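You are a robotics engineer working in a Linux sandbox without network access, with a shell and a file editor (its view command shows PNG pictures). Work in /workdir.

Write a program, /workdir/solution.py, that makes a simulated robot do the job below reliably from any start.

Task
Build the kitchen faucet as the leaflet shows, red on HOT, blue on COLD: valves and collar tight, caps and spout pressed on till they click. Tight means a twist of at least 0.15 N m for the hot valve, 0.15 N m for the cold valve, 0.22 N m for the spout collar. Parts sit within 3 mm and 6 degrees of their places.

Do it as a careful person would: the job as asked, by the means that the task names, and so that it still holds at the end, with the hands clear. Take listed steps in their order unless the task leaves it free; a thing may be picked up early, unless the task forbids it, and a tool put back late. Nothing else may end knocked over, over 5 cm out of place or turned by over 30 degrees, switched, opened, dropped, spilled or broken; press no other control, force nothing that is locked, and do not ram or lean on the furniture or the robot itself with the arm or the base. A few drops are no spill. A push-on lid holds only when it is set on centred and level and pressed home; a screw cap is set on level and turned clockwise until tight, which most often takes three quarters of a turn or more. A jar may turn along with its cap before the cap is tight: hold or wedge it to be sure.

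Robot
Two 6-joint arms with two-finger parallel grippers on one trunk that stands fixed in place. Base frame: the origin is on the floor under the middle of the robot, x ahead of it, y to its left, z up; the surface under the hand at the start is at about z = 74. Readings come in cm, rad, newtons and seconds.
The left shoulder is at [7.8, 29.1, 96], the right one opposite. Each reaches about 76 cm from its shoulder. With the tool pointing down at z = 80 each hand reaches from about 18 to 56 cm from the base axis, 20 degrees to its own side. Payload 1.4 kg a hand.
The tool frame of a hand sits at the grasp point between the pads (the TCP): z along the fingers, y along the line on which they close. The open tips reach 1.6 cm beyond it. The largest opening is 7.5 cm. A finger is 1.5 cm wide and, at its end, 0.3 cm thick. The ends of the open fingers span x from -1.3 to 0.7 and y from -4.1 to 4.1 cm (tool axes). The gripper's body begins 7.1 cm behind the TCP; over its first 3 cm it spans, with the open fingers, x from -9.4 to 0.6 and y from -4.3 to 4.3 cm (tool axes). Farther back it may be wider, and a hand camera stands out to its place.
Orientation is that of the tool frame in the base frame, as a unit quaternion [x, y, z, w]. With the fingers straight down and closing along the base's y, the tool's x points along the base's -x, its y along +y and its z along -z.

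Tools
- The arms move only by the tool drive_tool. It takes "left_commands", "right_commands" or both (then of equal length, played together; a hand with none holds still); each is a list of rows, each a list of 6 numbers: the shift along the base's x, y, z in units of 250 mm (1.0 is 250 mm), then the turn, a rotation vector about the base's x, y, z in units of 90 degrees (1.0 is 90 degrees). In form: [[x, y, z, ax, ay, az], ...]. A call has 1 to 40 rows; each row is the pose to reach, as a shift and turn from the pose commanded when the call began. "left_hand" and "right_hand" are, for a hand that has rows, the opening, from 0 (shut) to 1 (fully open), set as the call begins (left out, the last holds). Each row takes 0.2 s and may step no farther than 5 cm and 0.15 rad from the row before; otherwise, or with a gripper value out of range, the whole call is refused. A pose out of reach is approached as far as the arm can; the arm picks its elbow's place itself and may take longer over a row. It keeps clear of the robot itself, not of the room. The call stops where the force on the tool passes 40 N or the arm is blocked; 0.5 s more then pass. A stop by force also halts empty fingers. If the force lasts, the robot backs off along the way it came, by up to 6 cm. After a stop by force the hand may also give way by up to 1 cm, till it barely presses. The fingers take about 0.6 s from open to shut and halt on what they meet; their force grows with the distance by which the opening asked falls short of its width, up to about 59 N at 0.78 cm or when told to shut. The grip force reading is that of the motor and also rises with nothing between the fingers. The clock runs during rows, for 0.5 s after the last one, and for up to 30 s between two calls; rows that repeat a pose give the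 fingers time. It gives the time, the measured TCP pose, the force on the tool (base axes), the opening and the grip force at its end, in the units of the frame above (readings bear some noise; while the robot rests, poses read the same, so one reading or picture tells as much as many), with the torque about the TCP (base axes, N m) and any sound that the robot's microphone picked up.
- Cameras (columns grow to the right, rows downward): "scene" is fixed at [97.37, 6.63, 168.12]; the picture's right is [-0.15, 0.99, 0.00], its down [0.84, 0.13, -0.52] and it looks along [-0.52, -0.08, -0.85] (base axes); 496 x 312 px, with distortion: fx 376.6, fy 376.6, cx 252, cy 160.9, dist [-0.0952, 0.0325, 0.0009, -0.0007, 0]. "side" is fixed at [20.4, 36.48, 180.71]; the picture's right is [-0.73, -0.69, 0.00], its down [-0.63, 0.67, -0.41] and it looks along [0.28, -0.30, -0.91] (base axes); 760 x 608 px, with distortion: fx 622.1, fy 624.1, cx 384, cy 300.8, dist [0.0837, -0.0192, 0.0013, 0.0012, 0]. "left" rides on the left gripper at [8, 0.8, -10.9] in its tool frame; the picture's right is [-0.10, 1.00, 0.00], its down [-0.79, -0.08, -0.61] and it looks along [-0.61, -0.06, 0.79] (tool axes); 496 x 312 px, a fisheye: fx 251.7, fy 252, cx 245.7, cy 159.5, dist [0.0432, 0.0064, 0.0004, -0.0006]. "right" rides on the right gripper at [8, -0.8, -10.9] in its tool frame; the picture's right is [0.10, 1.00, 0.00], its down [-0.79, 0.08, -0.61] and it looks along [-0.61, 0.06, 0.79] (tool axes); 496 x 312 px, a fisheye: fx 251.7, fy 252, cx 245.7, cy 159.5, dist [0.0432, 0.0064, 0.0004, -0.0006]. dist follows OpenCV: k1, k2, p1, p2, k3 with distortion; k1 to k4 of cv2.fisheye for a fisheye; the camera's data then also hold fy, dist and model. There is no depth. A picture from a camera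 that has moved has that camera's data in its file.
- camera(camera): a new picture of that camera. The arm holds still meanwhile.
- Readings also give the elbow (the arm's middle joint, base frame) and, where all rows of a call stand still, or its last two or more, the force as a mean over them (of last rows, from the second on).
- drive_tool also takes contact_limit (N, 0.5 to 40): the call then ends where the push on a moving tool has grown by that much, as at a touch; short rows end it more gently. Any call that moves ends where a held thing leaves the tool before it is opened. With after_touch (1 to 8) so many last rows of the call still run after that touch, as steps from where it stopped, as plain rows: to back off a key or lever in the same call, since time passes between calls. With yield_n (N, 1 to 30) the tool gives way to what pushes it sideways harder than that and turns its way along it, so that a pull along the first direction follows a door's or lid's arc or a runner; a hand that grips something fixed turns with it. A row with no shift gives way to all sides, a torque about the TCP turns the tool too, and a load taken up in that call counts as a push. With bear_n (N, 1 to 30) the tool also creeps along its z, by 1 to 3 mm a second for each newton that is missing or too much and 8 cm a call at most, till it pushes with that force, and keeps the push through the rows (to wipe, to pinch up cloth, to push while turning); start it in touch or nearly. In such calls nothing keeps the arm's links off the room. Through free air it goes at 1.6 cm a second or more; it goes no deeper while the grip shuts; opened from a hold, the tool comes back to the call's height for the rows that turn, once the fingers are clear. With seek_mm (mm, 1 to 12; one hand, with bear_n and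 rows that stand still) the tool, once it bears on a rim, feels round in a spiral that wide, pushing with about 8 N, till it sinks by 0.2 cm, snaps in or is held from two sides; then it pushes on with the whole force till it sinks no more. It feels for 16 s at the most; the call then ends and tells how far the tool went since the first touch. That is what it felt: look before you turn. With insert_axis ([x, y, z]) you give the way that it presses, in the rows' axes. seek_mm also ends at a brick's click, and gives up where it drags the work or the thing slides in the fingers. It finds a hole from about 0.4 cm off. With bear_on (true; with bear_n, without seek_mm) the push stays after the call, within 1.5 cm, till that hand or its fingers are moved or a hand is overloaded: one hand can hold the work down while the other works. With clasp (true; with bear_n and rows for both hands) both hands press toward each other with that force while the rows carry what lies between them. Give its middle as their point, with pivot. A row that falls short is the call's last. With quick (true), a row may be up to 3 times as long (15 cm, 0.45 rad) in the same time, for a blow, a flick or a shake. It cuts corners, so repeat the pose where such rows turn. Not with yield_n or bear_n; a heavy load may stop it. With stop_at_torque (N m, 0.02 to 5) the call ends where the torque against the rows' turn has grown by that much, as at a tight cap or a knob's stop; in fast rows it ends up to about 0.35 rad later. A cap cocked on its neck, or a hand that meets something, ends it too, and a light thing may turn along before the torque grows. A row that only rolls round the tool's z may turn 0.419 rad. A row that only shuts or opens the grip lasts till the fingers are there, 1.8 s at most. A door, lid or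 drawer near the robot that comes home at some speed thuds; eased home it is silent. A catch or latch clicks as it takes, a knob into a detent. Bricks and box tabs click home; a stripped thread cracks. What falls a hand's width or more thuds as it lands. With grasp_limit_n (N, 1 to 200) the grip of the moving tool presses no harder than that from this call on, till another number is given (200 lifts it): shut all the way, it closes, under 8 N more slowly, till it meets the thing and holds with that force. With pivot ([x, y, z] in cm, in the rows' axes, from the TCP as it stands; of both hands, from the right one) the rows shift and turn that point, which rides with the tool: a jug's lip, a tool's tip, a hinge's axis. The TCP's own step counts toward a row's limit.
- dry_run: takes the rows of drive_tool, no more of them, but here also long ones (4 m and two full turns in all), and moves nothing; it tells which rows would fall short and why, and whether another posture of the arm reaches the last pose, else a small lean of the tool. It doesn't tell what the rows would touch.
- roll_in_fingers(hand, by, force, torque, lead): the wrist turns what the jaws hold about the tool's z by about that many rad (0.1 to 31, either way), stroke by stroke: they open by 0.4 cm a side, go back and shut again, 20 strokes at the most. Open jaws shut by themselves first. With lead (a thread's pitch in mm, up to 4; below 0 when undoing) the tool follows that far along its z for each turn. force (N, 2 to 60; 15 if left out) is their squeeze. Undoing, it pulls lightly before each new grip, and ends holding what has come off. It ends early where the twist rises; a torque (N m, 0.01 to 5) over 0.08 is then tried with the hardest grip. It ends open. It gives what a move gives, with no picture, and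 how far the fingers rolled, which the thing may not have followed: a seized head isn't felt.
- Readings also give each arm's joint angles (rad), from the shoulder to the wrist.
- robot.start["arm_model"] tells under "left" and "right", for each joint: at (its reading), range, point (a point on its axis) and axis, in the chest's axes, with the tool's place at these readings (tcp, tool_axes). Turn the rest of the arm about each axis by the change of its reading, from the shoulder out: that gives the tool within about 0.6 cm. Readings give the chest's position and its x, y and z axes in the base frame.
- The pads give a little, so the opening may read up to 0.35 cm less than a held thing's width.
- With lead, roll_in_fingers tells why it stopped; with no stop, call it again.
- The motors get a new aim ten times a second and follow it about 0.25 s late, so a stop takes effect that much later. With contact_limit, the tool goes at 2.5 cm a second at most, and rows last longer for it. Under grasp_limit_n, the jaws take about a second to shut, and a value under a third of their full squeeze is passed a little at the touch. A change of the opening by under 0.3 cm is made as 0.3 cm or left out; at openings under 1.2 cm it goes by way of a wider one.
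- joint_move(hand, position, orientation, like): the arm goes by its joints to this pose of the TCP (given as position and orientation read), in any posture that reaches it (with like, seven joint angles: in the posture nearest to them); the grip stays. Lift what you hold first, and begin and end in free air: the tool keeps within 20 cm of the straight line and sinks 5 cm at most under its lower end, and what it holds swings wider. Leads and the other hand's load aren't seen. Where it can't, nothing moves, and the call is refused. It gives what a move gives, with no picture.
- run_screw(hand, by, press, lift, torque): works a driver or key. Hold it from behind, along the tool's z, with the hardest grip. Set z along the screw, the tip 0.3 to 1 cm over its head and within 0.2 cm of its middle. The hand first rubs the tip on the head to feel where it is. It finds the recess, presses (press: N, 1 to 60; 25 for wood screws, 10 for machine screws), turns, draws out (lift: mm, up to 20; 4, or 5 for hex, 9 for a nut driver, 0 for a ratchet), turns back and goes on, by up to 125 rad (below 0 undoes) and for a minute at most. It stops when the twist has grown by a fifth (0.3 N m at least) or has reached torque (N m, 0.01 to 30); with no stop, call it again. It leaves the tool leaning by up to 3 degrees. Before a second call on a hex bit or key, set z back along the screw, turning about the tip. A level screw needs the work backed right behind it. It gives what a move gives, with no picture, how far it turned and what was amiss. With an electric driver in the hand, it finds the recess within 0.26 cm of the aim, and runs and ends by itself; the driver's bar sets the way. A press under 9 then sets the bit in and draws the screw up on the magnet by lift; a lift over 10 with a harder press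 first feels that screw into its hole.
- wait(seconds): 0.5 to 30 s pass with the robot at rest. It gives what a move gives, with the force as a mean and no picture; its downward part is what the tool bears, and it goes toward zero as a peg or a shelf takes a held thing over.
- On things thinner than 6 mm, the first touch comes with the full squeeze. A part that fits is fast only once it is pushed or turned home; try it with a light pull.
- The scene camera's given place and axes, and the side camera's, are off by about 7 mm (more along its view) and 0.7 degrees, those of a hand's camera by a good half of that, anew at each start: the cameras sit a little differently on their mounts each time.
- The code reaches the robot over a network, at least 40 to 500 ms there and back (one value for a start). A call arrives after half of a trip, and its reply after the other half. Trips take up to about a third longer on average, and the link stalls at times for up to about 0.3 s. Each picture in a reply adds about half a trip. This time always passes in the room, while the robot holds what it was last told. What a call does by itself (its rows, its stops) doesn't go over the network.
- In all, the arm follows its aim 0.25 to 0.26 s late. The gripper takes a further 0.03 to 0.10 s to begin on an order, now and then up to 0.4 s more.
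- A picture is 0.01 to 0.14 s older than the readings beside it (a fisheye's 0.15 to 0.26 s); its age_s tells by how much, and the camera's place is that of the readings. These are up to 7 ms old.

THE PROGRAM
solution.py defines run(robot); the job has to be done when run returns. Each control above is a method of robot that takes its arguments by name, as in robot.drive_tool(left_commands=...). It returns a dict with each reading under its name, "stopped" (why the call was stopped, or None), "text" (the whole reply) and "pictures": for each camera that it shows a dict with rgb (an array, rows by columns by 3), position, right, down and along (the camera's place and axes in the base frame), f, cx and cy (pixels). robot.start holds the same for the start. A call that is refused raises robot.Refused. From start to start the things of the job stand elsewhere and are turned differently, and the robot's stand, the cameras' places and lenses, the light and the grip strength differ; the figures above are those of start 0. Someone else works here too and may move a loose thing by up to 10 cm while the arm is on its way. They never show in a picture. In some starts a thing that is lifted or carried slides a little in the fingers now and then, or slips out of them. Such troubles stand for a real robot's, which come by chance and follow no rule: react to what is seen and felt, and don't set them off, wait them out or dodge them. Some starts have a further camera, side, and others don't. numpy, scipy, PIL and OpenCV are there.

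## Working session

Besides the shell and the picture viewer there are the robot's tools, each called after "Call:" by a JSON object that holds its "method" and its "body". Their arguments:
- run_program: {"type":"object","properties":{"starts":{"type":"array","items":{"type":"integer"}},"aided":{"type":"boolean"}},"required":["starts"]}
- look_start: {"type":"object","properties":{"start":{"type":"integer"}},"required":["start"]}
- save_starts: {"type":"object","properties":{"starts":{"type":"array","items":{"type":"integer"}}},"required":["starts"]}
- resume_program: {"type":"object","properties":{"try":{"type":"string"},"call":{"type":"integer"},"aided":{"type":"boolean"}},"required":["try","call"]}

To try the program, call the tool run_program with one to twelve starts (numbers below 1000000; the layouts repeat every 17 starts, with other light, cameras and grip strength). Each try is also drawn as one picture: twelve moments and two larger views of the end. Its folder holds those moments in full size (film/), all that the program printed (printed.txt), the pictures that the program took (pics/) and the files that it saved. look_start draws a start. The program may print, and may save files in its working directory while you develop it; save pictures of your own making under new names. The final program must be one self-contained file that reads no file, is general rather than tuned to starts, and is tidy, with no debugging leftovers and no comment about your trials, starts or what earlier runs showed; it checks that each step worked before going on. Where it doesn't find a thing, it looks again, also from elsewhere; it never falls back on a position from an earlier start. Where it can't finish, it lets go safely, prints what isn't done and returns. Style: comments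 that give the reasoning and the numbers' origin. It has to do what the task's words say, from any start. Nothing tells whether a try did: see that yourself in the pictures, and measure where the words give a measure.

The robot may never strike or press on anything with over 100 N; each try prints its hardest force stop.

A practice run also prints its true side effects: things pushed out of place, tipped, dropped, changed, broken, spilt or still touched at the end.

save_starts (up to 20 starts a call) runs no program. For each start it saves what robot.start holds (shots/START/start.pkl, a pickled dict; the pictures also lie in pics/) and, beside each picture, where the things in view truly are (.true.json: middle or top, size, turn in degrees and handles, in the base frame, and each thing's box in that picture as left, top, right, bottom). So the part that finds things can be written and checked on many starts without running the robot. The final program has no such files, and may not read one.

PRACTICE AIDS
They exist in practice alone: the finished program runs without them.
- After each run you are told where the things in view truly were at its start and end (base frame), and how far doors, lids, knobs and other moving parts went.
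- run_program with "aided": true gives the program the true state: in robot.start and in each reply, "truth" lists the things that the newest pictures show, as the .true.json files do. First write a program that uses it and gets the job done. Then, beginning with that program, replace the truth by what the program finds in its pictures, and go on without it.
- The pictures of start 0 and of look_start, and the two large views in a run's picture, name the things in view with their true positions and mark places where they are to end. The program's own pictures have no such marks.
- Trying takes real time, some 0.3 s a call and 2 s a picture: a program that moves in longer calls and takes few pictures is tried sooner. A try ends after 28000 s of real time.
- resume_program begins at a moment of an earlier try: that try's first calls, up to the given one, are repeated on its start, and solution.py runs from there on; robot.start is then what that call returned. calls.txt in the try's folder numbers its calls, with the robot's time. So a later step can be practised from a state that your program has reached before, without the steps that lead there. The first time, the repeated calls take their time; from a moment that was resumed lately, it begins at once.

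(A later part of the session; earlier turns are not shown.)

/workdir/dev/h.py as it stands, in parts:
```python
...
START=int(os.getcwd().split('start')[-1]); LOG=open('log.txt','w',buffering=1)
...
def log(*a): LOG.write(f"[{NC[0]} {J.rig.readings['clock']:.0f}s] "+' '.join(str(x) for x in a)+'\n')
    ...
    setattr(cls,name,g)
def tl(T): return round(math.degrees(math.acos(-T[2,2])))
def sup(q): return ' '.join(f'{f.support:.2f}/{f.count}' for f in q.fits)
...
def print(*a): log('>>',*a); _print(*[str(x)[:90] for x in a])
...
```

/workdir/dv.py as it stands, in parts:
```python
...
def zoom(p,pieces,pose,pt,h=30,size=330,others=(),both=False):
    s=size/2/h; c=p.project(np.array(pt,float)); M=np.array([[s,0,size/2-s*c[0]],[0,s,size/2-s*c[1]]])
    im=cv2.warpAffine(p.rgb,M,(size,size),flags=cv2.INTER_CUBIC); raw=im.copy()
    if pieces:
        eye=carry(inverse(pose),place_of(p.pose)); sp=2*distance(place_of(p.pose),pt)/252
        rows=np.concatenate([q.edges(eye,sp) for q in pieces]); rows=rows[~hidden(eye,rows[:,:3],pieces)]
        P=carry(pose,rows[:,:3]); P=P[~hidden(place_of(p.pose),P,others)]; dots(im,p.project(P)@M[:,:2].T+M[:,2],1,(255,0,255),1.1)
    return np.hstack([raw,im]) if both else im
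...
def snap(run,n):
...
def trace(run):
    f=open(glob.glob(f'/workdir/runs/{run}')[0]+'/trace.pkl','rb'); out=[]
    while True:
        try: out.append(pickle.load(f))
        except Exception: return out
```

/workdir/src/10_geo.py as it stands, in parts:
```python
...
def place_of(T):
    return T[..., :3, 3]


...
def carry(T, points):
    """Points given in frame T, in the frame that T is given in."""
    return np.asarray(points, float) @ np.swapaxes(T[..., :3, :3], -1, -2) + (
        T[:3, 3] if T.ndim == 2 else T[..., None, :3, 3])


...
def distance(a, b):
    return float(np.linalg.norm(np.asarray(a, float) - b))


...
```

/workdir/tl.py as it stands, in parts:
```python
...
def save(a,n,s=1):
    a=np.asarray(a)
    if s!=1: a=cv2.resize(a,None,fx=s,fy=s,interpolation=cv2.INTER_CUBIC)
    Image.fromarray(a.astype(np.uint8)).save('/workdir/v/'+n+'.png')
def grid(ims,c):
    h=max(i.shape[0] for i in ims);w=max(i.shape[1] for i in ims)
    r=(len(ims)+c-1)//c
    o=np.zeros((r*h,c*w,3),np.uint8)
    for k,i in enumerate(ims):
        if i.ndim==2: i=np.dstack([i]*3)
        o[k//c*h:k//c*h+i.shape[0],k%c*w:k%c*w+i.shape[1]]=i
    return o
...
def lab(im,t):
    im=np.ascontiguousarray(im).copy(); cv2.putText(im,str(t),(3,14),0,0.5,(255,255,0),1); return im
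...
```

```bash
cd /workdir; sed -i 's/math.acos(-T\[2,2\])/math.acos(np.clip(-T[2,2],-1,1))/' dev/h.py; cat > lg <<'E'
#!/bin/sh
# lg run start from to : log lines by call number, compacted
awk -v a=$3 -v b=$4 '{n=substr($1,2)+0; if(n>=a && n<=b) print}' /workdir/runs/$1_start$2/log.txt | sed -E -e 's/ +/ /g' -e 's/np\.(float64|True_|False_)//g' -e 's/array//g' -e "s/; the commanded pose is now the measured one//" | cut -c1-${5:-220}
E
chmod +x lg; grep -n "STEP\|>>" runs/027_start4/log.txt | cut -c1-90 | sed -n 7,22p; ./lg 027 4 1040 1290 | grep -v next_move | head -40
```

```text
72:[483 885s] STEP hot shroud
81:[544 971s] STEP cold shroud
91:[607 1060s] STEP hot handle
96:[617 1084s] >> Setback: the handle doesn't show where it should
97:[617 1084s] STEP hot handle
100:[626 1104s] >> Setback: the handle isn't where it was
102:[644 1132s] STEP hot handle
111:[699 1208s] STEP cold handle
118:[714 1239s] >> Setback: stopped in row 5 (right hand): the held thing left the tool; t
120:[740 1275s] STEP cold handle
129:[794 1351s] STEP hot cap
163:[1138 1758s] >> Setback: the hot cap doesn't go in
166:[1158 1787s] STEP hot cap
193:[1463 2230s] >> Setback: the hot cap doesn't go in
198:[1494 2276s] STEP hot cap
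226:[1704 2538s] >> Setback: the hot cap doesn't go in
[1051 1661s] sink 2.30 4.0 86.85/-1 86.80/0 86.52/-1 86.45/0 86.28/0 86.18/1 85.88/0 85.69/2 85.58/2 85.51/4 85.48/6 foot [ 0.17 10.25]
[1065 1678s] sink 2.00 20 85.48/6 85.44/8 85.41/10 .. 85.27/15 85.23/17 85.19/20 85.14/20 85.08/21 85.02/24 85.00/25 84.98/27 84.97/27 84.92/29 foot [ 0.14 10.62]
[1073 1685s] measure pic 165 d 0.12 off [0.21 0.03] z 85.75 hold [-0.33 0.07 1.74] ['0.73/41', '0.73/42 0.01/8 0.00/8'] err [0.21 0.01 0.15] tilt 5/12 true [43.5, 15.1, 86.3] yaw 105.0
[1080 1692s] measure pic 168 d 0.08 off [0.25 0.02] z 86.54 hold [-0.29 0.06 1.8 ] ['0.79/42 0.00/9 0.01/9'] err [0.16 0.05 0.14] tilt 1/8 true [43.6, 15.1, 87.1] yaw 105.0
[1092 1706s] sink 2.25 4.0 86.80/-1 86.71/-0 86.54/0 86.31/0 86.28/0 86.23/2 86.19/4 86.17/6 foot [-0.14 10.22]
[1108 1724s] sink 2.21 4.0 86.76/-1 86.59/-0 86.52/0 86.38/0 86.19/2 86.07/0 85.92/0 85.79/1 85.56/1 85.51/4 85.43/4 85.42/6 foot [ 0.14 10.16]
[1121 1740s] sink 2.00 20 85.42/6 85.40/8 85.35/10 .. 85.24/14 85.20/16 85.16/17 85.16/19 85.07/21 85.04/22 84.99/23 84.93/24 84.90/26 84.86/29 foot [ 0.15 10.51]
[1135 1755s] sink 2.32 4.0 86.87/0 86.68/1 86.53/0 86.39/0 86.28/3 86.24/4 86.23/5 foot [ 0.05 10.54]
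[1138 1758s] insert SETBACK the hot cap doesn't go in
[1138 1758s] >> Setback: the hot cap doesn't go in
[1141 1767s] ! None heard: thud
[1158 1787s] search pic 174 for ['hot cap'] near [42.69 16.61 89.46] {'reach': (11.077032961426898)} found [] truth [('hot index cap', [60.3, 26.1, 75.0], 87)]
[1158 1787s] STEP hot cap
[1240 1939s] search pic 201 for ['hot cap'] near None {'away': 30.0} found [('hot cap', 0.67, [58.8, 28.0, 74.9])] truth [('hot index cap', [60.3, 26.1, 75.0], 87)]
[1247 1958s] inspect pic 203 0.79 0.59/51 0.65/49 moved [-0.1 -0.02 0.05] err [-0.13 0.34 -0.04] tilt 90/87 true [60.3, 26.1, 75.0] yaw 7.0
[1259 1979s] take pic 204 0.59/51 0.65/49 0.55/50 width 1.88 force 56.2 hold [-0.44 0. 1.62]
[1266 1994s] measure pic 206 d 0.78 off [0.53 0.06] z 88.25 hold [-0.9 -0.15 1.52] ['0.14/46 0.56/42', '0.67/46 0.57/34'] err [ 0.13 -0.03 0.24] tilt 6/178 true [43.9, 15.3, 88.7] yaw -155.0
[1271 2000s] measure pic 208 d 0.19 off [ 0.27 -0.09] z 87.06 hold [-0.82 0. 1.54] ['0.75/43 0.52/34'] err [-0.04 -0.03 0.26] tilt 2/175 true [43.8, 15.1, 87.5] yaw -155.0
[1281 2012s] sink 2.16 4.0 86.71/-0 86.68/-0 86.46/1 86.38/2 86.34/2 86.33/2 86.31/4 86.25/5 foot [-0.03 9.96]
```

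```bash
cd /workdir; ./lg 027 4 795 925 250 | head -17; python3 - <<E
from dv import *
import re
L=open('runs/027_start4/log.txt').read().split('STEP hot cap')[1]
ns=[int(x) for x in re.findall(r'(?:measure|take) pic (\d+)',L)]; print(ns)
ims=[]
for n in [ns[0],ns[1]-1,ns[1],ns[2]-1,ns[2],ns[3]-2,ns[3]-1,ns[3],ns[4]-2,ns[4]-1,ns[4],ns[5]-2]:
    p=snap('027_start4',n); c=carry(p.S.faucet.pose,(0,10.15,86.5))
    ims.append(lab(zoom(p,None,None,c,h=4*252/distance(c,place_of(p.pose)),size=220),f'{n} {p.arm.name}'))
save(grid(ims,6),'s')
E
```

```text
[801 1366s] inspect pic 143 1.09 0.84/52 0.86/50 moved [ 0.29 0.07 -0.2 ] err [ 0.19 0.12 -0.11] tilt 0/0 true [56.9, 5.2, 74.8] yaw -58.0
[801 1366s] next_move hot cap left grip 0 cost 2.1 tilt 15>15 from [56.17 6.79 74.69] rest None
[807 1378s] take pic 144 0.84/52 0.86/50 0.71/50 width 1.82 force 56.2 hold [-0.28 -0. 1.87]
[814 1394s] measure pic 146 d 1.15 off [-0.16 0.46] z 88.27 hold [0.16 0.02 1.93] ['0.51/48 0.17/14', '0.74/46 0.00/15'] err [0.06 0.38 0.25] tilt 13/0 true [43.3, 15.4, 88.7] yaw 123.0
[819 1399s] measure pic 148 d 0.29 off [-0.14 -0.34] z 86.83 hold [-0.07 -0.06 1.8 ] ['0.64/42 0.00/13'] err [0.06 0.22 0.23] tilt 0/14 true [43.3, 14.6, 87.3] yaw 124.0
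[824 1404s] measure pic 150 d 0.09 off [-0.12 -0.19] z 86.76 hold [-0.13 -0.1 1.75] ['0.69/44 0.01/13'] err [0.08 0.16 0.26] tilt 0/14 true [43.3, 14.8, 87.2] yaw 124.0
[839 1422s] sink 2.24 4.0 86.79/-0 86.79/1 86.66/-0 86.60/-0 86.35/0 86.19/1 85.84/0 85.80/1 85.73/3 85.69/5 foot [ 0.05 10.26]
[853 1438s] sink 2.00 20 85.69/5 85.66/6 85.63/7 .. 85.51/14 85.48/17 85.44/18 85.37/21 85.28/20 85.22/22 85.18/24 85.14/25 85.12/26 85.09/28 foot [ 0.03 10.63]
[869 1457s] sink 2.28 4.0 86.83/0 86.78/1 86.62/1 86.38/1 86.29/0 86.12/0 85.83/1 85.71/3 85.68/4 85.58/6 foot [ 0.02 10.3 ]
[883 1473s] sink 2.00 20 85.58/6 85.57/7 85.53/10 .. 85.44/14 85.37/16 85.33/19 85.29/20 85.22/21 85.13/22 85.10/23 85.11/24 85.09/26 85.00/29 foot [-0.03 10.62]
[900 1492s] sink 2.32 4.0 86.87/-0 86.71/0 86.48/0 86.44/1 86.37/2 86.17/2 85.83/-0 85.68/2 85.63/2 85.59/5 foot [ 0.02 10.32]
[914 1509s] sink 2.00 20 85.59/5 85.55/8 85.51/10 .. 85.38/16 85.36/18 85.30/18 85.27/19 85.21/21 85.13/22 85.09/23 85.08/26 85.05/28 85.00/28 foot [-0.03 10.65]
[922 1516s] measure pic 153 d 0.16 off [0.04 0.05] z 85.86 hold [-0.27 -0.14 1.68] ['0.76/41 0.03/8 0.04/8', '0.73/44 0.04/8 0.04/8'] err [0.03 0.05 0.35] tilt 4/11 true [43.5, 15.1, 86.2] yaw 113.0
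[144, 146, 148, 150, 153, 156, 159, 162, 165, 168]
```

View /workdir/v/s.png

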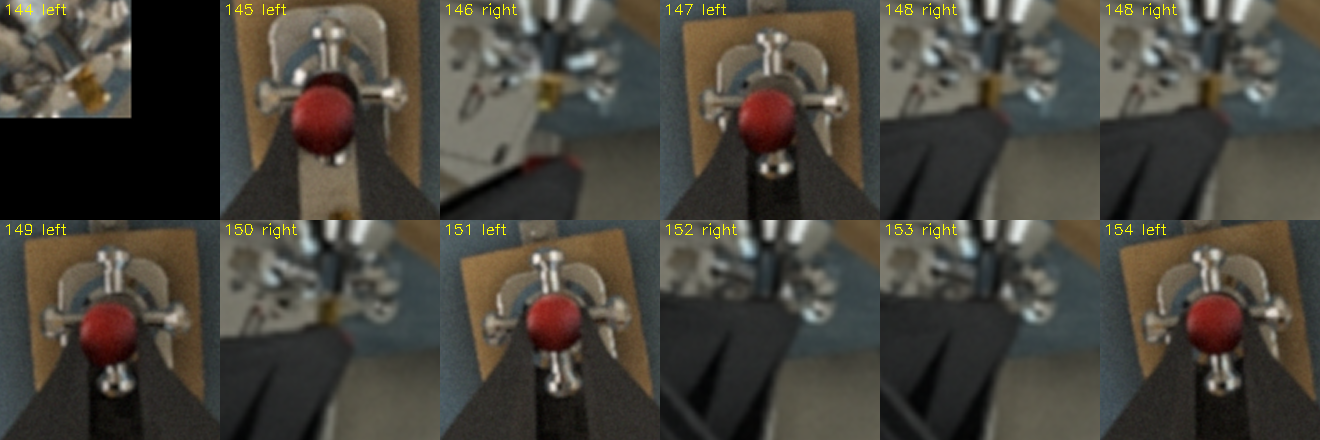

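```bash
cd /workdir
grep -n "STEP cold shroud" runs/027_start6/log.txt | head -1; ./lg 027 6 560 780 200 | grep -v "sink" | awk '!/next_move/ || ++c%2==0' | tail -22
```

```text
83:[557 968s] STEP cold shroud
[681 1165s] >> Setback: the shroud doesn't show where it should
[681 1165s] STEP cold shroud
[681 1165s] next_move shroud left grip 0 cost 5.4 tilt 39>37 from [52.45 11.19 80.31] rest (([32.02, 13.85, 74. ]), )
[690 1185s] inspect pic 125 0.70 0.35/119 0.28/123 0.29/108 moved [0.05 0.23 0.09] err [-1.5 -3.51 -0.6 ] tilt 89/0 true [53.5, 15.2, 81.0] yaw -28.0
[699 1207s] take SETBACK the fingers didn't catch the shroud
[699 1207s] >> Setback: the fingers didn't catch the shroud
[699 1207s] STEP cold shroud
[699 1207s] next_move shroud left grip 0 cost 5.8 tilt 37>52 from [52.5 11.42 80.4 ] rest None
[708 1227s] inspect SETBACK the shroud isn't where it was
[708 1227s] >> Setback: the shroud isn't where it was
[732 1258s] search pic 137 for ['shroud'] near [52.5 11.42 80.4 ] {'reach': (13.238826948140325)} found [('shroud', 0.81, [42.4, -2.3, 76.7])] truth [('valve shroud', [53.5, 15.2, 81.0], 0), ('valve s
[732 1258s] STEP cold shroud
[742 1280s] inspect SETBACK the shroud isn't where it was
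[742 1280s] >> Setback: the shroud isn't where it was
[764 1310s] search pic 147 for ['shroud'] near [42.37 -2.25 76.66] {'reach': (13.238826948140325)} found [('shroud', 0.65, [52.1, -1.9, 80.9])] truth [('valve shroud', [53.5, 15.2, 81.0], 0), ('valve 
[764 1310s] STEP cold shroud
[764 1310s] next_move shroud left grip 0 cost 2.1 tilt 34>52 from [52.06 -1.91 80.85] rest None
[773 1326s] inspect SETBACK the shroud isn't where it was
[773 1326s] >> Setback: the shroud isn't where it was
[773 1326s] >> Giving up: it went wrong too often
[774 1332s] >> Not done: cold shroud, hot handle, cold handle, hot cap, cold cap, seal, collar, spout
[774 1332s] END cpu 104 MB 254 pics 150
```

```bash
cd /workdir; ./lg 027 6 557 680 230 | grep -v "sink\|next_move\|STEP\|>>" ; python3 - <<E
from dv import *
ims=[]
for n in (123,124,138,139,140):
    p=snap('027_start6',n); t=[t for t in p.truth if t['name']=='valve shroud' and t['centre'][2]<79]; print(n,[(u['centre'],u['tilt']) for u in t])
    ims.append(lab(p.rgb.copy(),f'{n} {p.arm.name} {p.tag}'))
save(grid(ims,3),'s')
E
```

```text
[557 968s] check pic 91 True rating 1.05 ['0.51/176 0.39/120', '0.51/176 0.39/119', '0.21/179 0.17/87'] off [0.05 0.04 0.19] err [ 0.04 -0.02 0.19] tilt 0/0 true [53.5, 15.2, 81.0] yaw -28.0
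[564 982s] inspect pic 93 1.35 0.59/166 0.58/174 moved [-0.08 0.36 0.08] err [0.08 0.13 0.14] tilt 0/0 true [46.4, -4.2, 76.6] yaw -47.0
[570 993s] take pic 94 0.58/174 0.59/166 0.55/185 width 4.04 force 52.6 hold [ 1. -0. 2.86]
[571 995s] ! stopped in row 5 (right hand): the held thing left the tool
[572 996s] insert SETBACK stopped in row 5 (right hand): the held thing left the tool
[601 1034s] search pic 103 for ['shroud'] near [47.54 -4.45 94.69] {'reach': (13.238826948140325)} found [('shroud', 0.69, [41.8, -4.4, 76.6])] truth [('valve shroud', [53.5, 15.2, 81.0], 0), ('valve shroud', [41.0, -4.7, 76.6], 1
[608 1051s] inspect pic 105 0.73 0.14/168 0.48/180 moved [-0.1 0.16 -0.01] err [ 0.29 0.65 -0.02] tilt 0/180 true [41.0, -4.7, 76.6] yaw -131.0
[615 1064s] take pic 106 0.48/181 0.14/168 0.18/186 width 4.02 force 52.9 hold [ 1.01 -0. 2.84]
[621 1073s] measure pic 108 d 0.52 off [-0.3 -0.34] z 87.94 hold [ 1.31 -0.06 3.24] ['0.18/135 0.35/67', '0.21/139 0.37/65'] err [ 0.1 0.04 -0.46] tilt 1/180 true [53.1, -5.5, 91.0] yaw -134.0
[626 1078s] measure SETBACK the shroud can't be made out in the hand
[626 1078s] insert SETBACK the shroud can't be made out in the hand
[644 1107s] set_down ok
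[644 1107s] lay_aside ok
[669 1139s] search pic 118 for ['shroud'] near [42.42 -1.16 76.03] {'reach': (13.238826948140325)} found [('shroud', 0.76, [52.3, 8.3, 80.5])] truth [('valve shroud', [53.5, 15.2, 81.0], 0), ('valve shroud', [41.7, -1.1, 76.6], 18
[678 1155s] inspect pic 121 0.66 0.23/120 0.30/133 0.33/128 moved [ 0.11 2.88 -0.2 ] err [-1.55 -3.74 -0.69] tilt 91/0 true [53.5, 15.2, 81.0] yaw -28.0
123 [([41.7, -1.1, 76.6], 180)]
124 [([41.7, -1.1, 76.6], 180)]
138 [([41.7, -1.1, 76.6], 180)]
139 [([41.7, -1.1, 76.6], 180)]
140 [([41.7, -1.1, 76.6], 180)]
```

View /workdir/v/s.png

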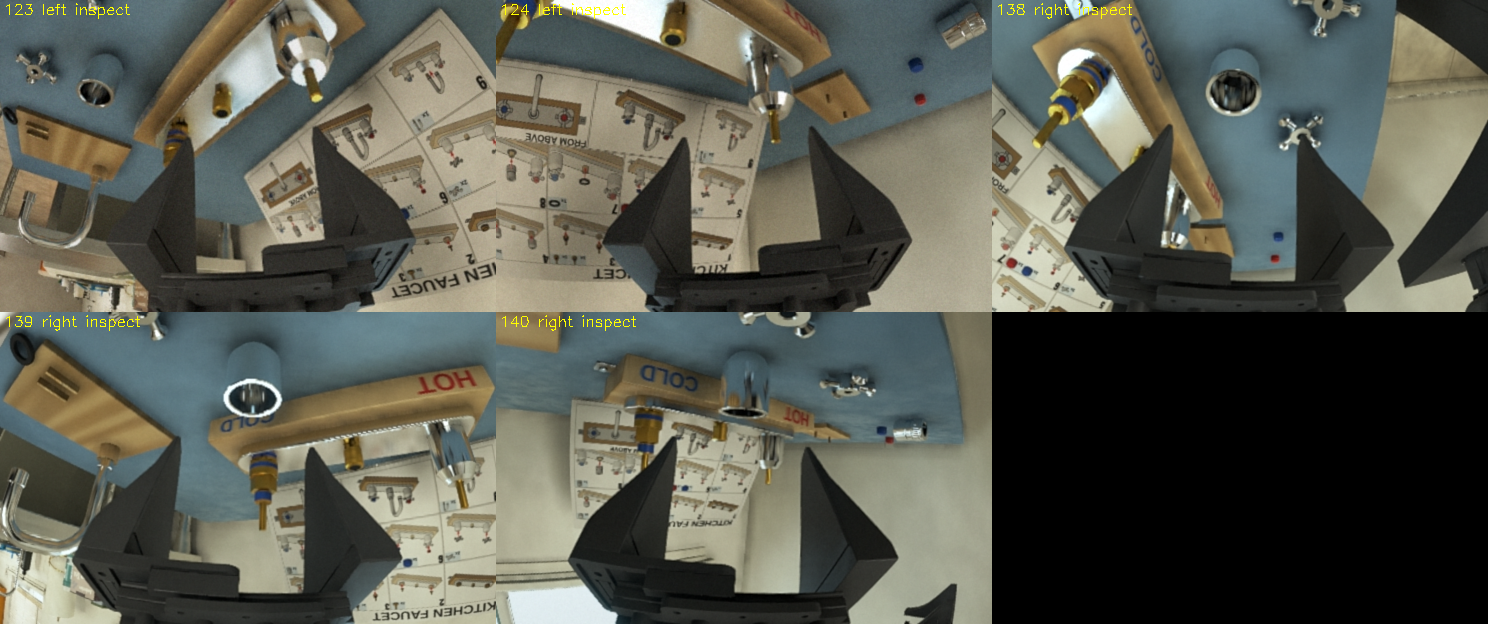

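```bash
cd /workdir
./lg 027 0 0 800 210 | grep -E "handle|FAIL" | grep -v "STEP\|>>\|loose" | awk '!/next_move/ || ++c%3==1' | head -16; echo; ./lg 027 2 0 1800 170 | grep -B2 -E "SETBACK a pose|SETBACK the handle doesn|! None" | grep -v ">>\|STEP\|^--\|snap" | head -24
```

```text
[87 116s] next_move handle left grip 0 cost 35.5 tilt 53>52 from [63.33 2.62 74.86] rest None
[96 158s] inspect SETBACK the handle isn't where it was
[112 179s] search pic 36 for ['handle'] near [63.33 2.62 74.86] {'reach': (12.85131548587664)} found [('handle', 0.87, [65.4, -6.7, 74.8])] truth [('cross handle', [33.1, -19.2, 74.8], 0), ('cross handle', [65.
[112 179s] next_move handle right grip 1 cost 6.4 tilt 45>45 from [65.41 -6.67 74.77] rest (([35.39, 13.44, 74. ]), )
[686 1079s] take SETBACK the fingers didn't catch the handle
[686 1079s] next_move handle right grip 1 cost 9.5 tilt 45>45 from [65.15 -6.4 74.87] rest (([35.39, 13.44, 74. ]), )
[705 1108s] take SETBACK the fingers didn't catch the handle
[711 1117s] next_move handle right grip 1 cost 47.4 tilt 53>45 from [65.89 -6.03 74.86] rest (([35.39, 13.44, 74. ]), )
[727 1147s] take SETBACK the fingers didn't catch the handle
[727 1147s] next_move handle right grip 1 cost 15.3 tilt 45>45 from [65.81 -6.1 74.87] rest (([35.39, 13.44, 74. ]), )
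[739 1167s] next_move handle right grip 1 cost 49.3 tilt 53>45 from [66.27 -5.67 74.85] rest (([35.39, 13.44, 74. ]), )

[378 676s] next_move cold valve right grip 0 cost 2.4 tilt 54>37 from [47.94 12.47 75.61] rest None
[384 689s] take pic 70 0.54/153 0.51/133 0.31/159 width 0.68 force 57.1 hold [-3.22 0.02 4.56]
[387 700s] ! None left hand out of reach, approached as far as the arm can: row 19 (row 19: the arm would meet the other arm; short by 0.7 cm and 0.0 rad)
[391 703s] measure pic 72 d 0.81 off [-0.18 -0.09] z 83.09 hold [-3.41 0.06 5.28] ['0.12/119 0.11/88', '0.27/90 0.22/96'] err [ 0.11 0.03 -0.02] tilt 4/3 true [38.3, -15.
[392 705s] ! None right hand out of reach, approached as far as the arm can: row 1 (row 1: the arm would meet the other arm; short by 0.6 cm and 0.087 rad)
[392 705s] insert SETBACK a pose was out of reach
[393 707s] ! None left hand out of reach, approached as far as the arm can: row 7 (row 7: the arm would meet the robot's body; short by 1.3 cm and 0.0 rad)
[394 708s] ! None left hand out of reach, approached as far as the arm can: row 2 (row 2: the arm would meet the robot's body; short by 1.0 cm and 0.0 rad)
[394 708s] lay_aside SETBACK a pose was out of reach
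[395 709s] ! None left hand out of reach, approached as far as the arm can: row 1 (row 1: the arm would meet the robot's body; short by 2.5 cm and 0.0 rad)
[396 711s] lay_aside SETBACK a pose was out of reach
[881 1565s] inspect pic 173 1.02 0.38/242 0.40/240 moved [ 0.25 0.02 -0.01] err [ 0.17 -0.03 0.08] tilt 0/0 true [28.0, -5.8, 74.8] yaw -90.0
[881 1565s] next_move handle left grip 0 cost 0.7 tilt 0>0 from [28.51 -5.66 74.88] rest None
[884 1572s] take SETBACK the handle doesn't show where it should
[1025 1766s] measure pic 197 d 0.11 off [-0.11 0.22] z 88.65 hold [ 0.16 -0.1 1.71] ['0.56/38 0.08/17', '0.56/37 0.03/17'] err [-0.11 0.08 0.05] tilt 1/1 true [38.5, 5.3,
[1030 1771s] measure pic 199 d 0.09 off [-0.1 0.34] z 86.90 hold [ 0.18 -0.18 1.7 ] ['0.57/38 0.01/18'] err [-0.11 0.09 0.1 ] tilt 0/0 true [38.5, 5.4, 87.5] yaw -46.0
[1136 1902s] sink 2.32 4.0 86.87/0 86.81/0 86.67/0 86.51/-0 86.45/2 86.38/1 86.03/1 85.85/3 85.77/6 85.73/7 foot [ -0. -10.36]
[1145 1912s] sink 2.00 20 85.73/7 85.69/8 85.66/14 85.63/15 85.59/18 85.58/19 85.54/21 85.50/24 85.42/26 85.38/29 foot [ -0.12 -10.69]
[1152 1923s] ! None left hand out of reach, approached as far as the arm can: row 21 (row 21: the arm would meet the other arm; short by 1.2 cm and 0.0 rad)
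[1153 1924s] ! None left hand out of reach, approached as far as the arm can: row 1 (row 1: the arm would meet the other arm; short by 1.0 cm and 0.0 rad)
[1155 1925s] measure pic 211 d 0.85 off [ 0.05 -0.19] z 86.57 hold [-0.01 0.16 1.14] ['0.51/36 0.00/16', '0.66/46 0.01/14'] err [ 0.03 -0.29 0.87] tilt 5/12 true [38.5, -
[1156 1927s] ! None right hand out of reach, approached as far as the arm can: row 1 (row 1: the arm would meet the other arm; short by 0.5 cm and 0.07 rad)
[1175 1947s] sink 2.25 4.0 86.80/0 86.71/0 86.58/-0 86.53/-0 86.46/3 86.41/2 86.38/4 foot [ 0.04 -10.14]
[1190 1962s] sink 2.38 4.0 86.93/-0 86.91/2 86.75/1 86.60/-0 86.54/0 86.46/1 86.39/4 86.36/4 86.34/6 foot [ -0.03 -10.06]
```

```bash
cd /workdir
for k in 2 3 5 7; do grep -B3 -E "sink 2.00 20" runs/027_start$k/log.txt | grep -E "sink 2.00 20" | sed -E 's/ +/ /g' | awk -v k=$k '{printf "%s: %s %s .. %s %s %s\n",k,$1,$6,$(NF-5),$(NF-4),$(NF-3)}'; done; for k in 2 3 5 7; do grep -E "next_move (hot|cold) cap" runs/027_start$k/log.txt | tail -4 | grep -o "cap .* tilt [0-9>]*" | uniq | tr '\n' ';'; echo; done; python3 - <<E
from dv import *
T=trace('027_start0')
print([(t['n'],t['w']) for t in T if t['ctx']=='take' and t['k'].get('opening')==0.0])
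E
```

```text
2: [1045 85.27/6 .. 2.00 20 85.27/6
2: [1096 85.76/7 .. 85.42/24 85.37/28 foot
2: [1122 85.77/6 .. 85.37/28 85.35/29 foot
2: [1145 85.73/7 .. 85.42/26 85.38/29 foot
2: [1385 85.33/8 .. 85.33/8 85.19/10 foot
3: [908 85.14/9 .. 20 85.14/9 foot
3: [956 85.59/8 .. 85.59/8 85.50/9 foot
5: [794 85.18/7 .. 85.18/7 85.11/8 85.01/10
5: [843 85.26/8 .. 85.26/8 85.14/7 foot
7: [703 85.55/6 .. 85.55/6 85.46/8 foot
7: [745 85.11/5 .. 20 85.11/5 foot
cap right grip 0 cost 0.9 tilt 8>8;cap right grip 0 cost 1.0 tilt 8>8;cap right grip 0 cost 0.5 tilt 0>0;cap right grip 0 cost 0.3 tilt 0>0;
cap left grip 0 cost 1.5 tilt 15>15;cap left grip 0 cost 1.6 tilt 15>15;cap right grip 0 cost 1.9 tilt 8>8;cap right grip 0 cost 2.2 tilt 15>15;
cap left grip 0 cost 1.9 tilt 8>8;cap left grip 0 cost 1.6 tilt 8>8;cap right grip 0 cost 1.1 tilt 15>15;cap right grip 0 cost 0.8 tilt 15>15;
cap right grip 0 cost 1.8 tilt 22>23;cap right grip 0 cost 0.4 tilt 0>0;cap right grip 0 cost 0.3 tilt 0>0;
[(125, 0.43), (166, 0.46), (210, 0.0), (226, 3.19), (254, 0.7), (358, 0.7), (462, 4.03), (490, 4.03), (548, 4.12), (683, 2.32), (702, 2.29), (724, 2.29)]
```

```bash
cd /workdir; ./lg 027 5 0 1900 190 | grep -E -B1 "SETBACK" | grep -v ">>\|STEP\|^--" | head -12; echo; ./lg 027 3 0 1900 190 | grep -E -B2 ">> Setback: the collar" | grep -v ">>\|STEP\|^--" | head; echo; ./lg 027 7 0 1900 230 | grep -E -B3 ">> Setback: the (hot|collar)" | grep -v ">>\|STEP\|^--" | head
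```

```text
[1108 1743s] sink 2.52 4.0 81.22/-2 81.12/-1 81.04/-1 80.96/2 80.93/2 80.92/3 foot [-0.14 0.02]
[1111 1746s] insert SETBACK the collar doesn't go in
[1651 2522s] sink 2.00 28 81.47/5 81.48/4 81.50/6 .. 81.63/18 81.65/19 81.54/20 81.32/20 81.22/20 81.13/20 81.14/22 81.10/25 81.08/28 82.10/13 foot [4.34 0.22]
[1651 2522s] insert SETBACK stopped in row 2 (right hand): the force on the tool passed its limit at 41 N (the readings are from after the stop)
[1727 2676s] ! stopped in row 3 (left hand): the held thing left the tool
[1727 2676s] take SETBACK stopped in row 3 (left hand): the held thing left the tool
[1741 2733s] approach FAILED [-0.21 -0.51 0.03]
[1742 2735s] take SETBACK the fingers met something on their way to the spout

[1082 1662s] inspect pic 198 0.66 0.26/159 moved [ 0.9 4.6 -0.68] err [-12.16 -5.03 0.02] tilt 90/90 true [27.6, 9.9, 75.7] yaw -13.0
[1082 1662s] next_move collar NONE
[1082 1662s] next_move collar NONE
[1092 1696s] inspect SETBACK the collar isn't where it was

[186 292s] take pic 49 0.54/147 0.59/156 0.53/167 width 0.68 force 54.8 hold [-3.47 0.01 4.27]
[191 300s] measure SETBACK the hot valve can't be made out in the hand
[191 300s] insert SETBACK the hot valve can't be made out in the hand
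[914 1488s] set_down ok
[914 1488s] next_move collar left grip 0 cost 1.7 tilt 30>60 from [24.08 9.18 75.7 ] rest None
[923 1506s] inspect SETBACK the collar isn't where it was
```

```bash
cd /workdir; ./lg 027 5 880 1120 200 | grep -v "STEP\|>>" | grep -A40 "next_move collar" | cut -c1-205 | awk 'NR<=9 || /measure/' | head -14; echo; ./lg 027 5 1560 1790 200 | grep -v "STEP\|>>\|next_move" | tail -19 | cut -c1-190
```

```text
[901 1502s] next_move collar right grip 0 cost 2.0 tilt 53>37 from [38.4 -4.44 75.76] rest (([ 34.62, -12.68, 74. ]), )
[908 1518s] inspect pic 157 0.99 0.39/218 0.37/217 moved [-0.1 0.23 0.04] err [0.06 0.08 0.1 ] tilt 90/90 true [39.6, -4.1, 75.7] yaw -118.0
[908 1518s] next_move collar right grip 0 cost 2.5 tilt 53>37 from [38.3 -4.21 75.8 ] rest None
[916 1535s] take pic 158 0.37/220 0.37/220 0.30/229 width 3.32 force 58.6 hold [-1.95 0. 3.26]
[921 1543s] measure pic 160 d 0.31 off [-0.16 0.1 ] z 82.64 hold [-1.78 -0.11 3.43] ['0.48/149', '0.49/148'] err [0.14 0.15 0.74] tilt 1/2 true [53.2, -5.1, 84.3] yaw 146.0
[926 1548s] measure pic 162 d 0.07 off [-0.25 0.04] z 81.18 hold [-1.78 -0.15 3.43] ['0.49/147'] err [0.16 0.13 0.78] tilt 0/2 true [53.1, -5.1, 82.8] yaw 146.0
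[938 1562s] sink 2.45 4.0 81.15/-1 81.10/-0 80.95/0 80.78/-1 80.58/-1 80.40/-2 80.17/-3 80.13/2 80.10/3 80.06/5 foot [0.18 0.13]
[952 1577s] sink 2.50 4.0 81.20/-2 81.18/-1 81.15/1 81.17/3 81.11/3 81.09/4 81.09/5 foot [ 0.11 -0.16]
[967 1594s] sink 2.46 4.0 81.16/-1 81.15/2 81.09/2 81.09/3 81.04/5 80.52/-0 80.17/2 80.14/2 80.09/4 80.08/4 80.04/5 80.02/7 foot [0.19 0.1 ]
[975 1601s] measure pic 165 d 0.08 off [0.16 0.24] z 80.60 hold [-1.74 -0.17 3.44] ['0.47/146', '0.48/179'] err [0.21 0.31 0.9 ] tilt 1/0 true [53.4, -5.1, 82.1] yaw 142.0
[982 1608s] measure pic 168 d 0.06 off [0.15 0.19] z 80.91 hold [-1.77 -0.16 3.45] ['0.47/147'] err [0.14 0.26 0.81] tilt 1/1 true [53.5, -5.1, 82.5] yaw 142.0
[1028 1658s] measure pic 171 d 0.22 off [-0. -0.18] z 81.08 hold [-1.92 -0.14 3.56] ['0.42/150', '0.45/168'] err [-0. 0.24 0.57] tilt 2/3 true [53.4, -5.4, 82.9] yaw 140.0
[1035 1665s] measure pic 174 d 0.17 off [-0.17 0.16] z 81.08 hold [-1.95 -0.24 3.63] ['0.46/152'] err [0.06 0.28 0.48] tilt 2/1 true [53.3, -5.2, 83.0] yaw 139.0
[1067 1699s] measure pic 177 d 0.11 off [-0.07 -0.16] z 81.04 hold [-2.02 -0.23 3.64] ['0.46/155', '0.45/143'] err [0.08 0.32 0.54] tilt 1/3 true [53.3, -5.5, 82.9] yaw 137.0

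[1651 2522s] sink 2.00 28 81.47/5 81.48/4 81.50/6 .. 81.63/18 81.65/19 81.54/20 81.32/20 81.22/20 81.13/20 81.14/22 81.10/25 81.08/28 82.10/13 foot [4.34 0.22]
[1651 2522s] insert SETBACK stopped in row 2 (right hand): the force on the tool passed its limit at 41 N (the readings are from after the stop)
[1662 2540s] sink 2.00 3.0 74.88/-1 74.66/-1 74.61/-0 74.60/2 74.61/1 74.61/3 foot [-5.35 -1.34]
[1666 2545s] set_down ok
[1666 2545s] lay_aside ok
[1712 2617s] search pic 256 for ['spout'] near [39.74 -6.39 81.87] {'reach': (20.388936422945314)} found [('spout', 0.94, [36.9, -9.2, 74.8])] truth [('swan neck spout', [38.3, -8.9, 75.1], 
[1718 2646s] inspect pic 258 1.07 0.40/257 0.46/235 moved [ 0.37 -0.4 0.26] err [ 0.36 -0.49 -0.06] tilt 91/91 true [38.3, -8.9, 75.1] yaw 85.0
[1726 2675s] approach FAILED [ 0.16 -0.22 0.48]
[1727 2676s] ! stopped in row 3 (left hand): the held thing left the tool
[1727 2676s] take SETBACK stopped in row 3 (left hand): the held thing left the tool
[1734 2708s] inspect pic 261 1.00 0.51/247 0.28/217 moved [ 0.18 0.47 -0.05] err [ 0.44 0.08 -0.11] tilt 92/91 true [38.4, -9.0, 75.1] yaw 84.0
[1741 2733s] approach FAILED [-0.21 -0.51 0.03]
[1742 2735s] take SETBACK the fingers met something on their way to the spout
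[1749 2761s] inspect pic 264 1.12 0.45/257 0.45/240 moved [-0.25 -0.44 0.12] err [ 0.18 -0.36 0.01] tilt 91/91 true [38.4, -9.0, 75.1] yaw 84.0
[1756 2789s] take pic 265 0.46/257 0.46/244 0.50/371 width 1.71 force 59.7 hold [ 5.95 0.16 -2.54]
[1766 2803s] sink 2.00 3.0 76.12/-1 76.01/-1 75.82/-1 75.59/-1 75.43/3 75.34/11 75.29/23 foot [-24.2 22.27]
[1770 2808s] set_down ok
[1776 2829s] inspect pic 267 1.18 0.53/253 0.42/216 moved [ 0.96 -0.31 0.09] err [-0.03 -0.19 -0.08] tilt 92/91 true [32.2, 7.2, 75.1] yaw 168.0
[1784 2858s] take pic 268 0.44/214 0.52/253 0.48/268 width 1.74 force 58.8 hold [ 5.81 -0. 3.49]
```

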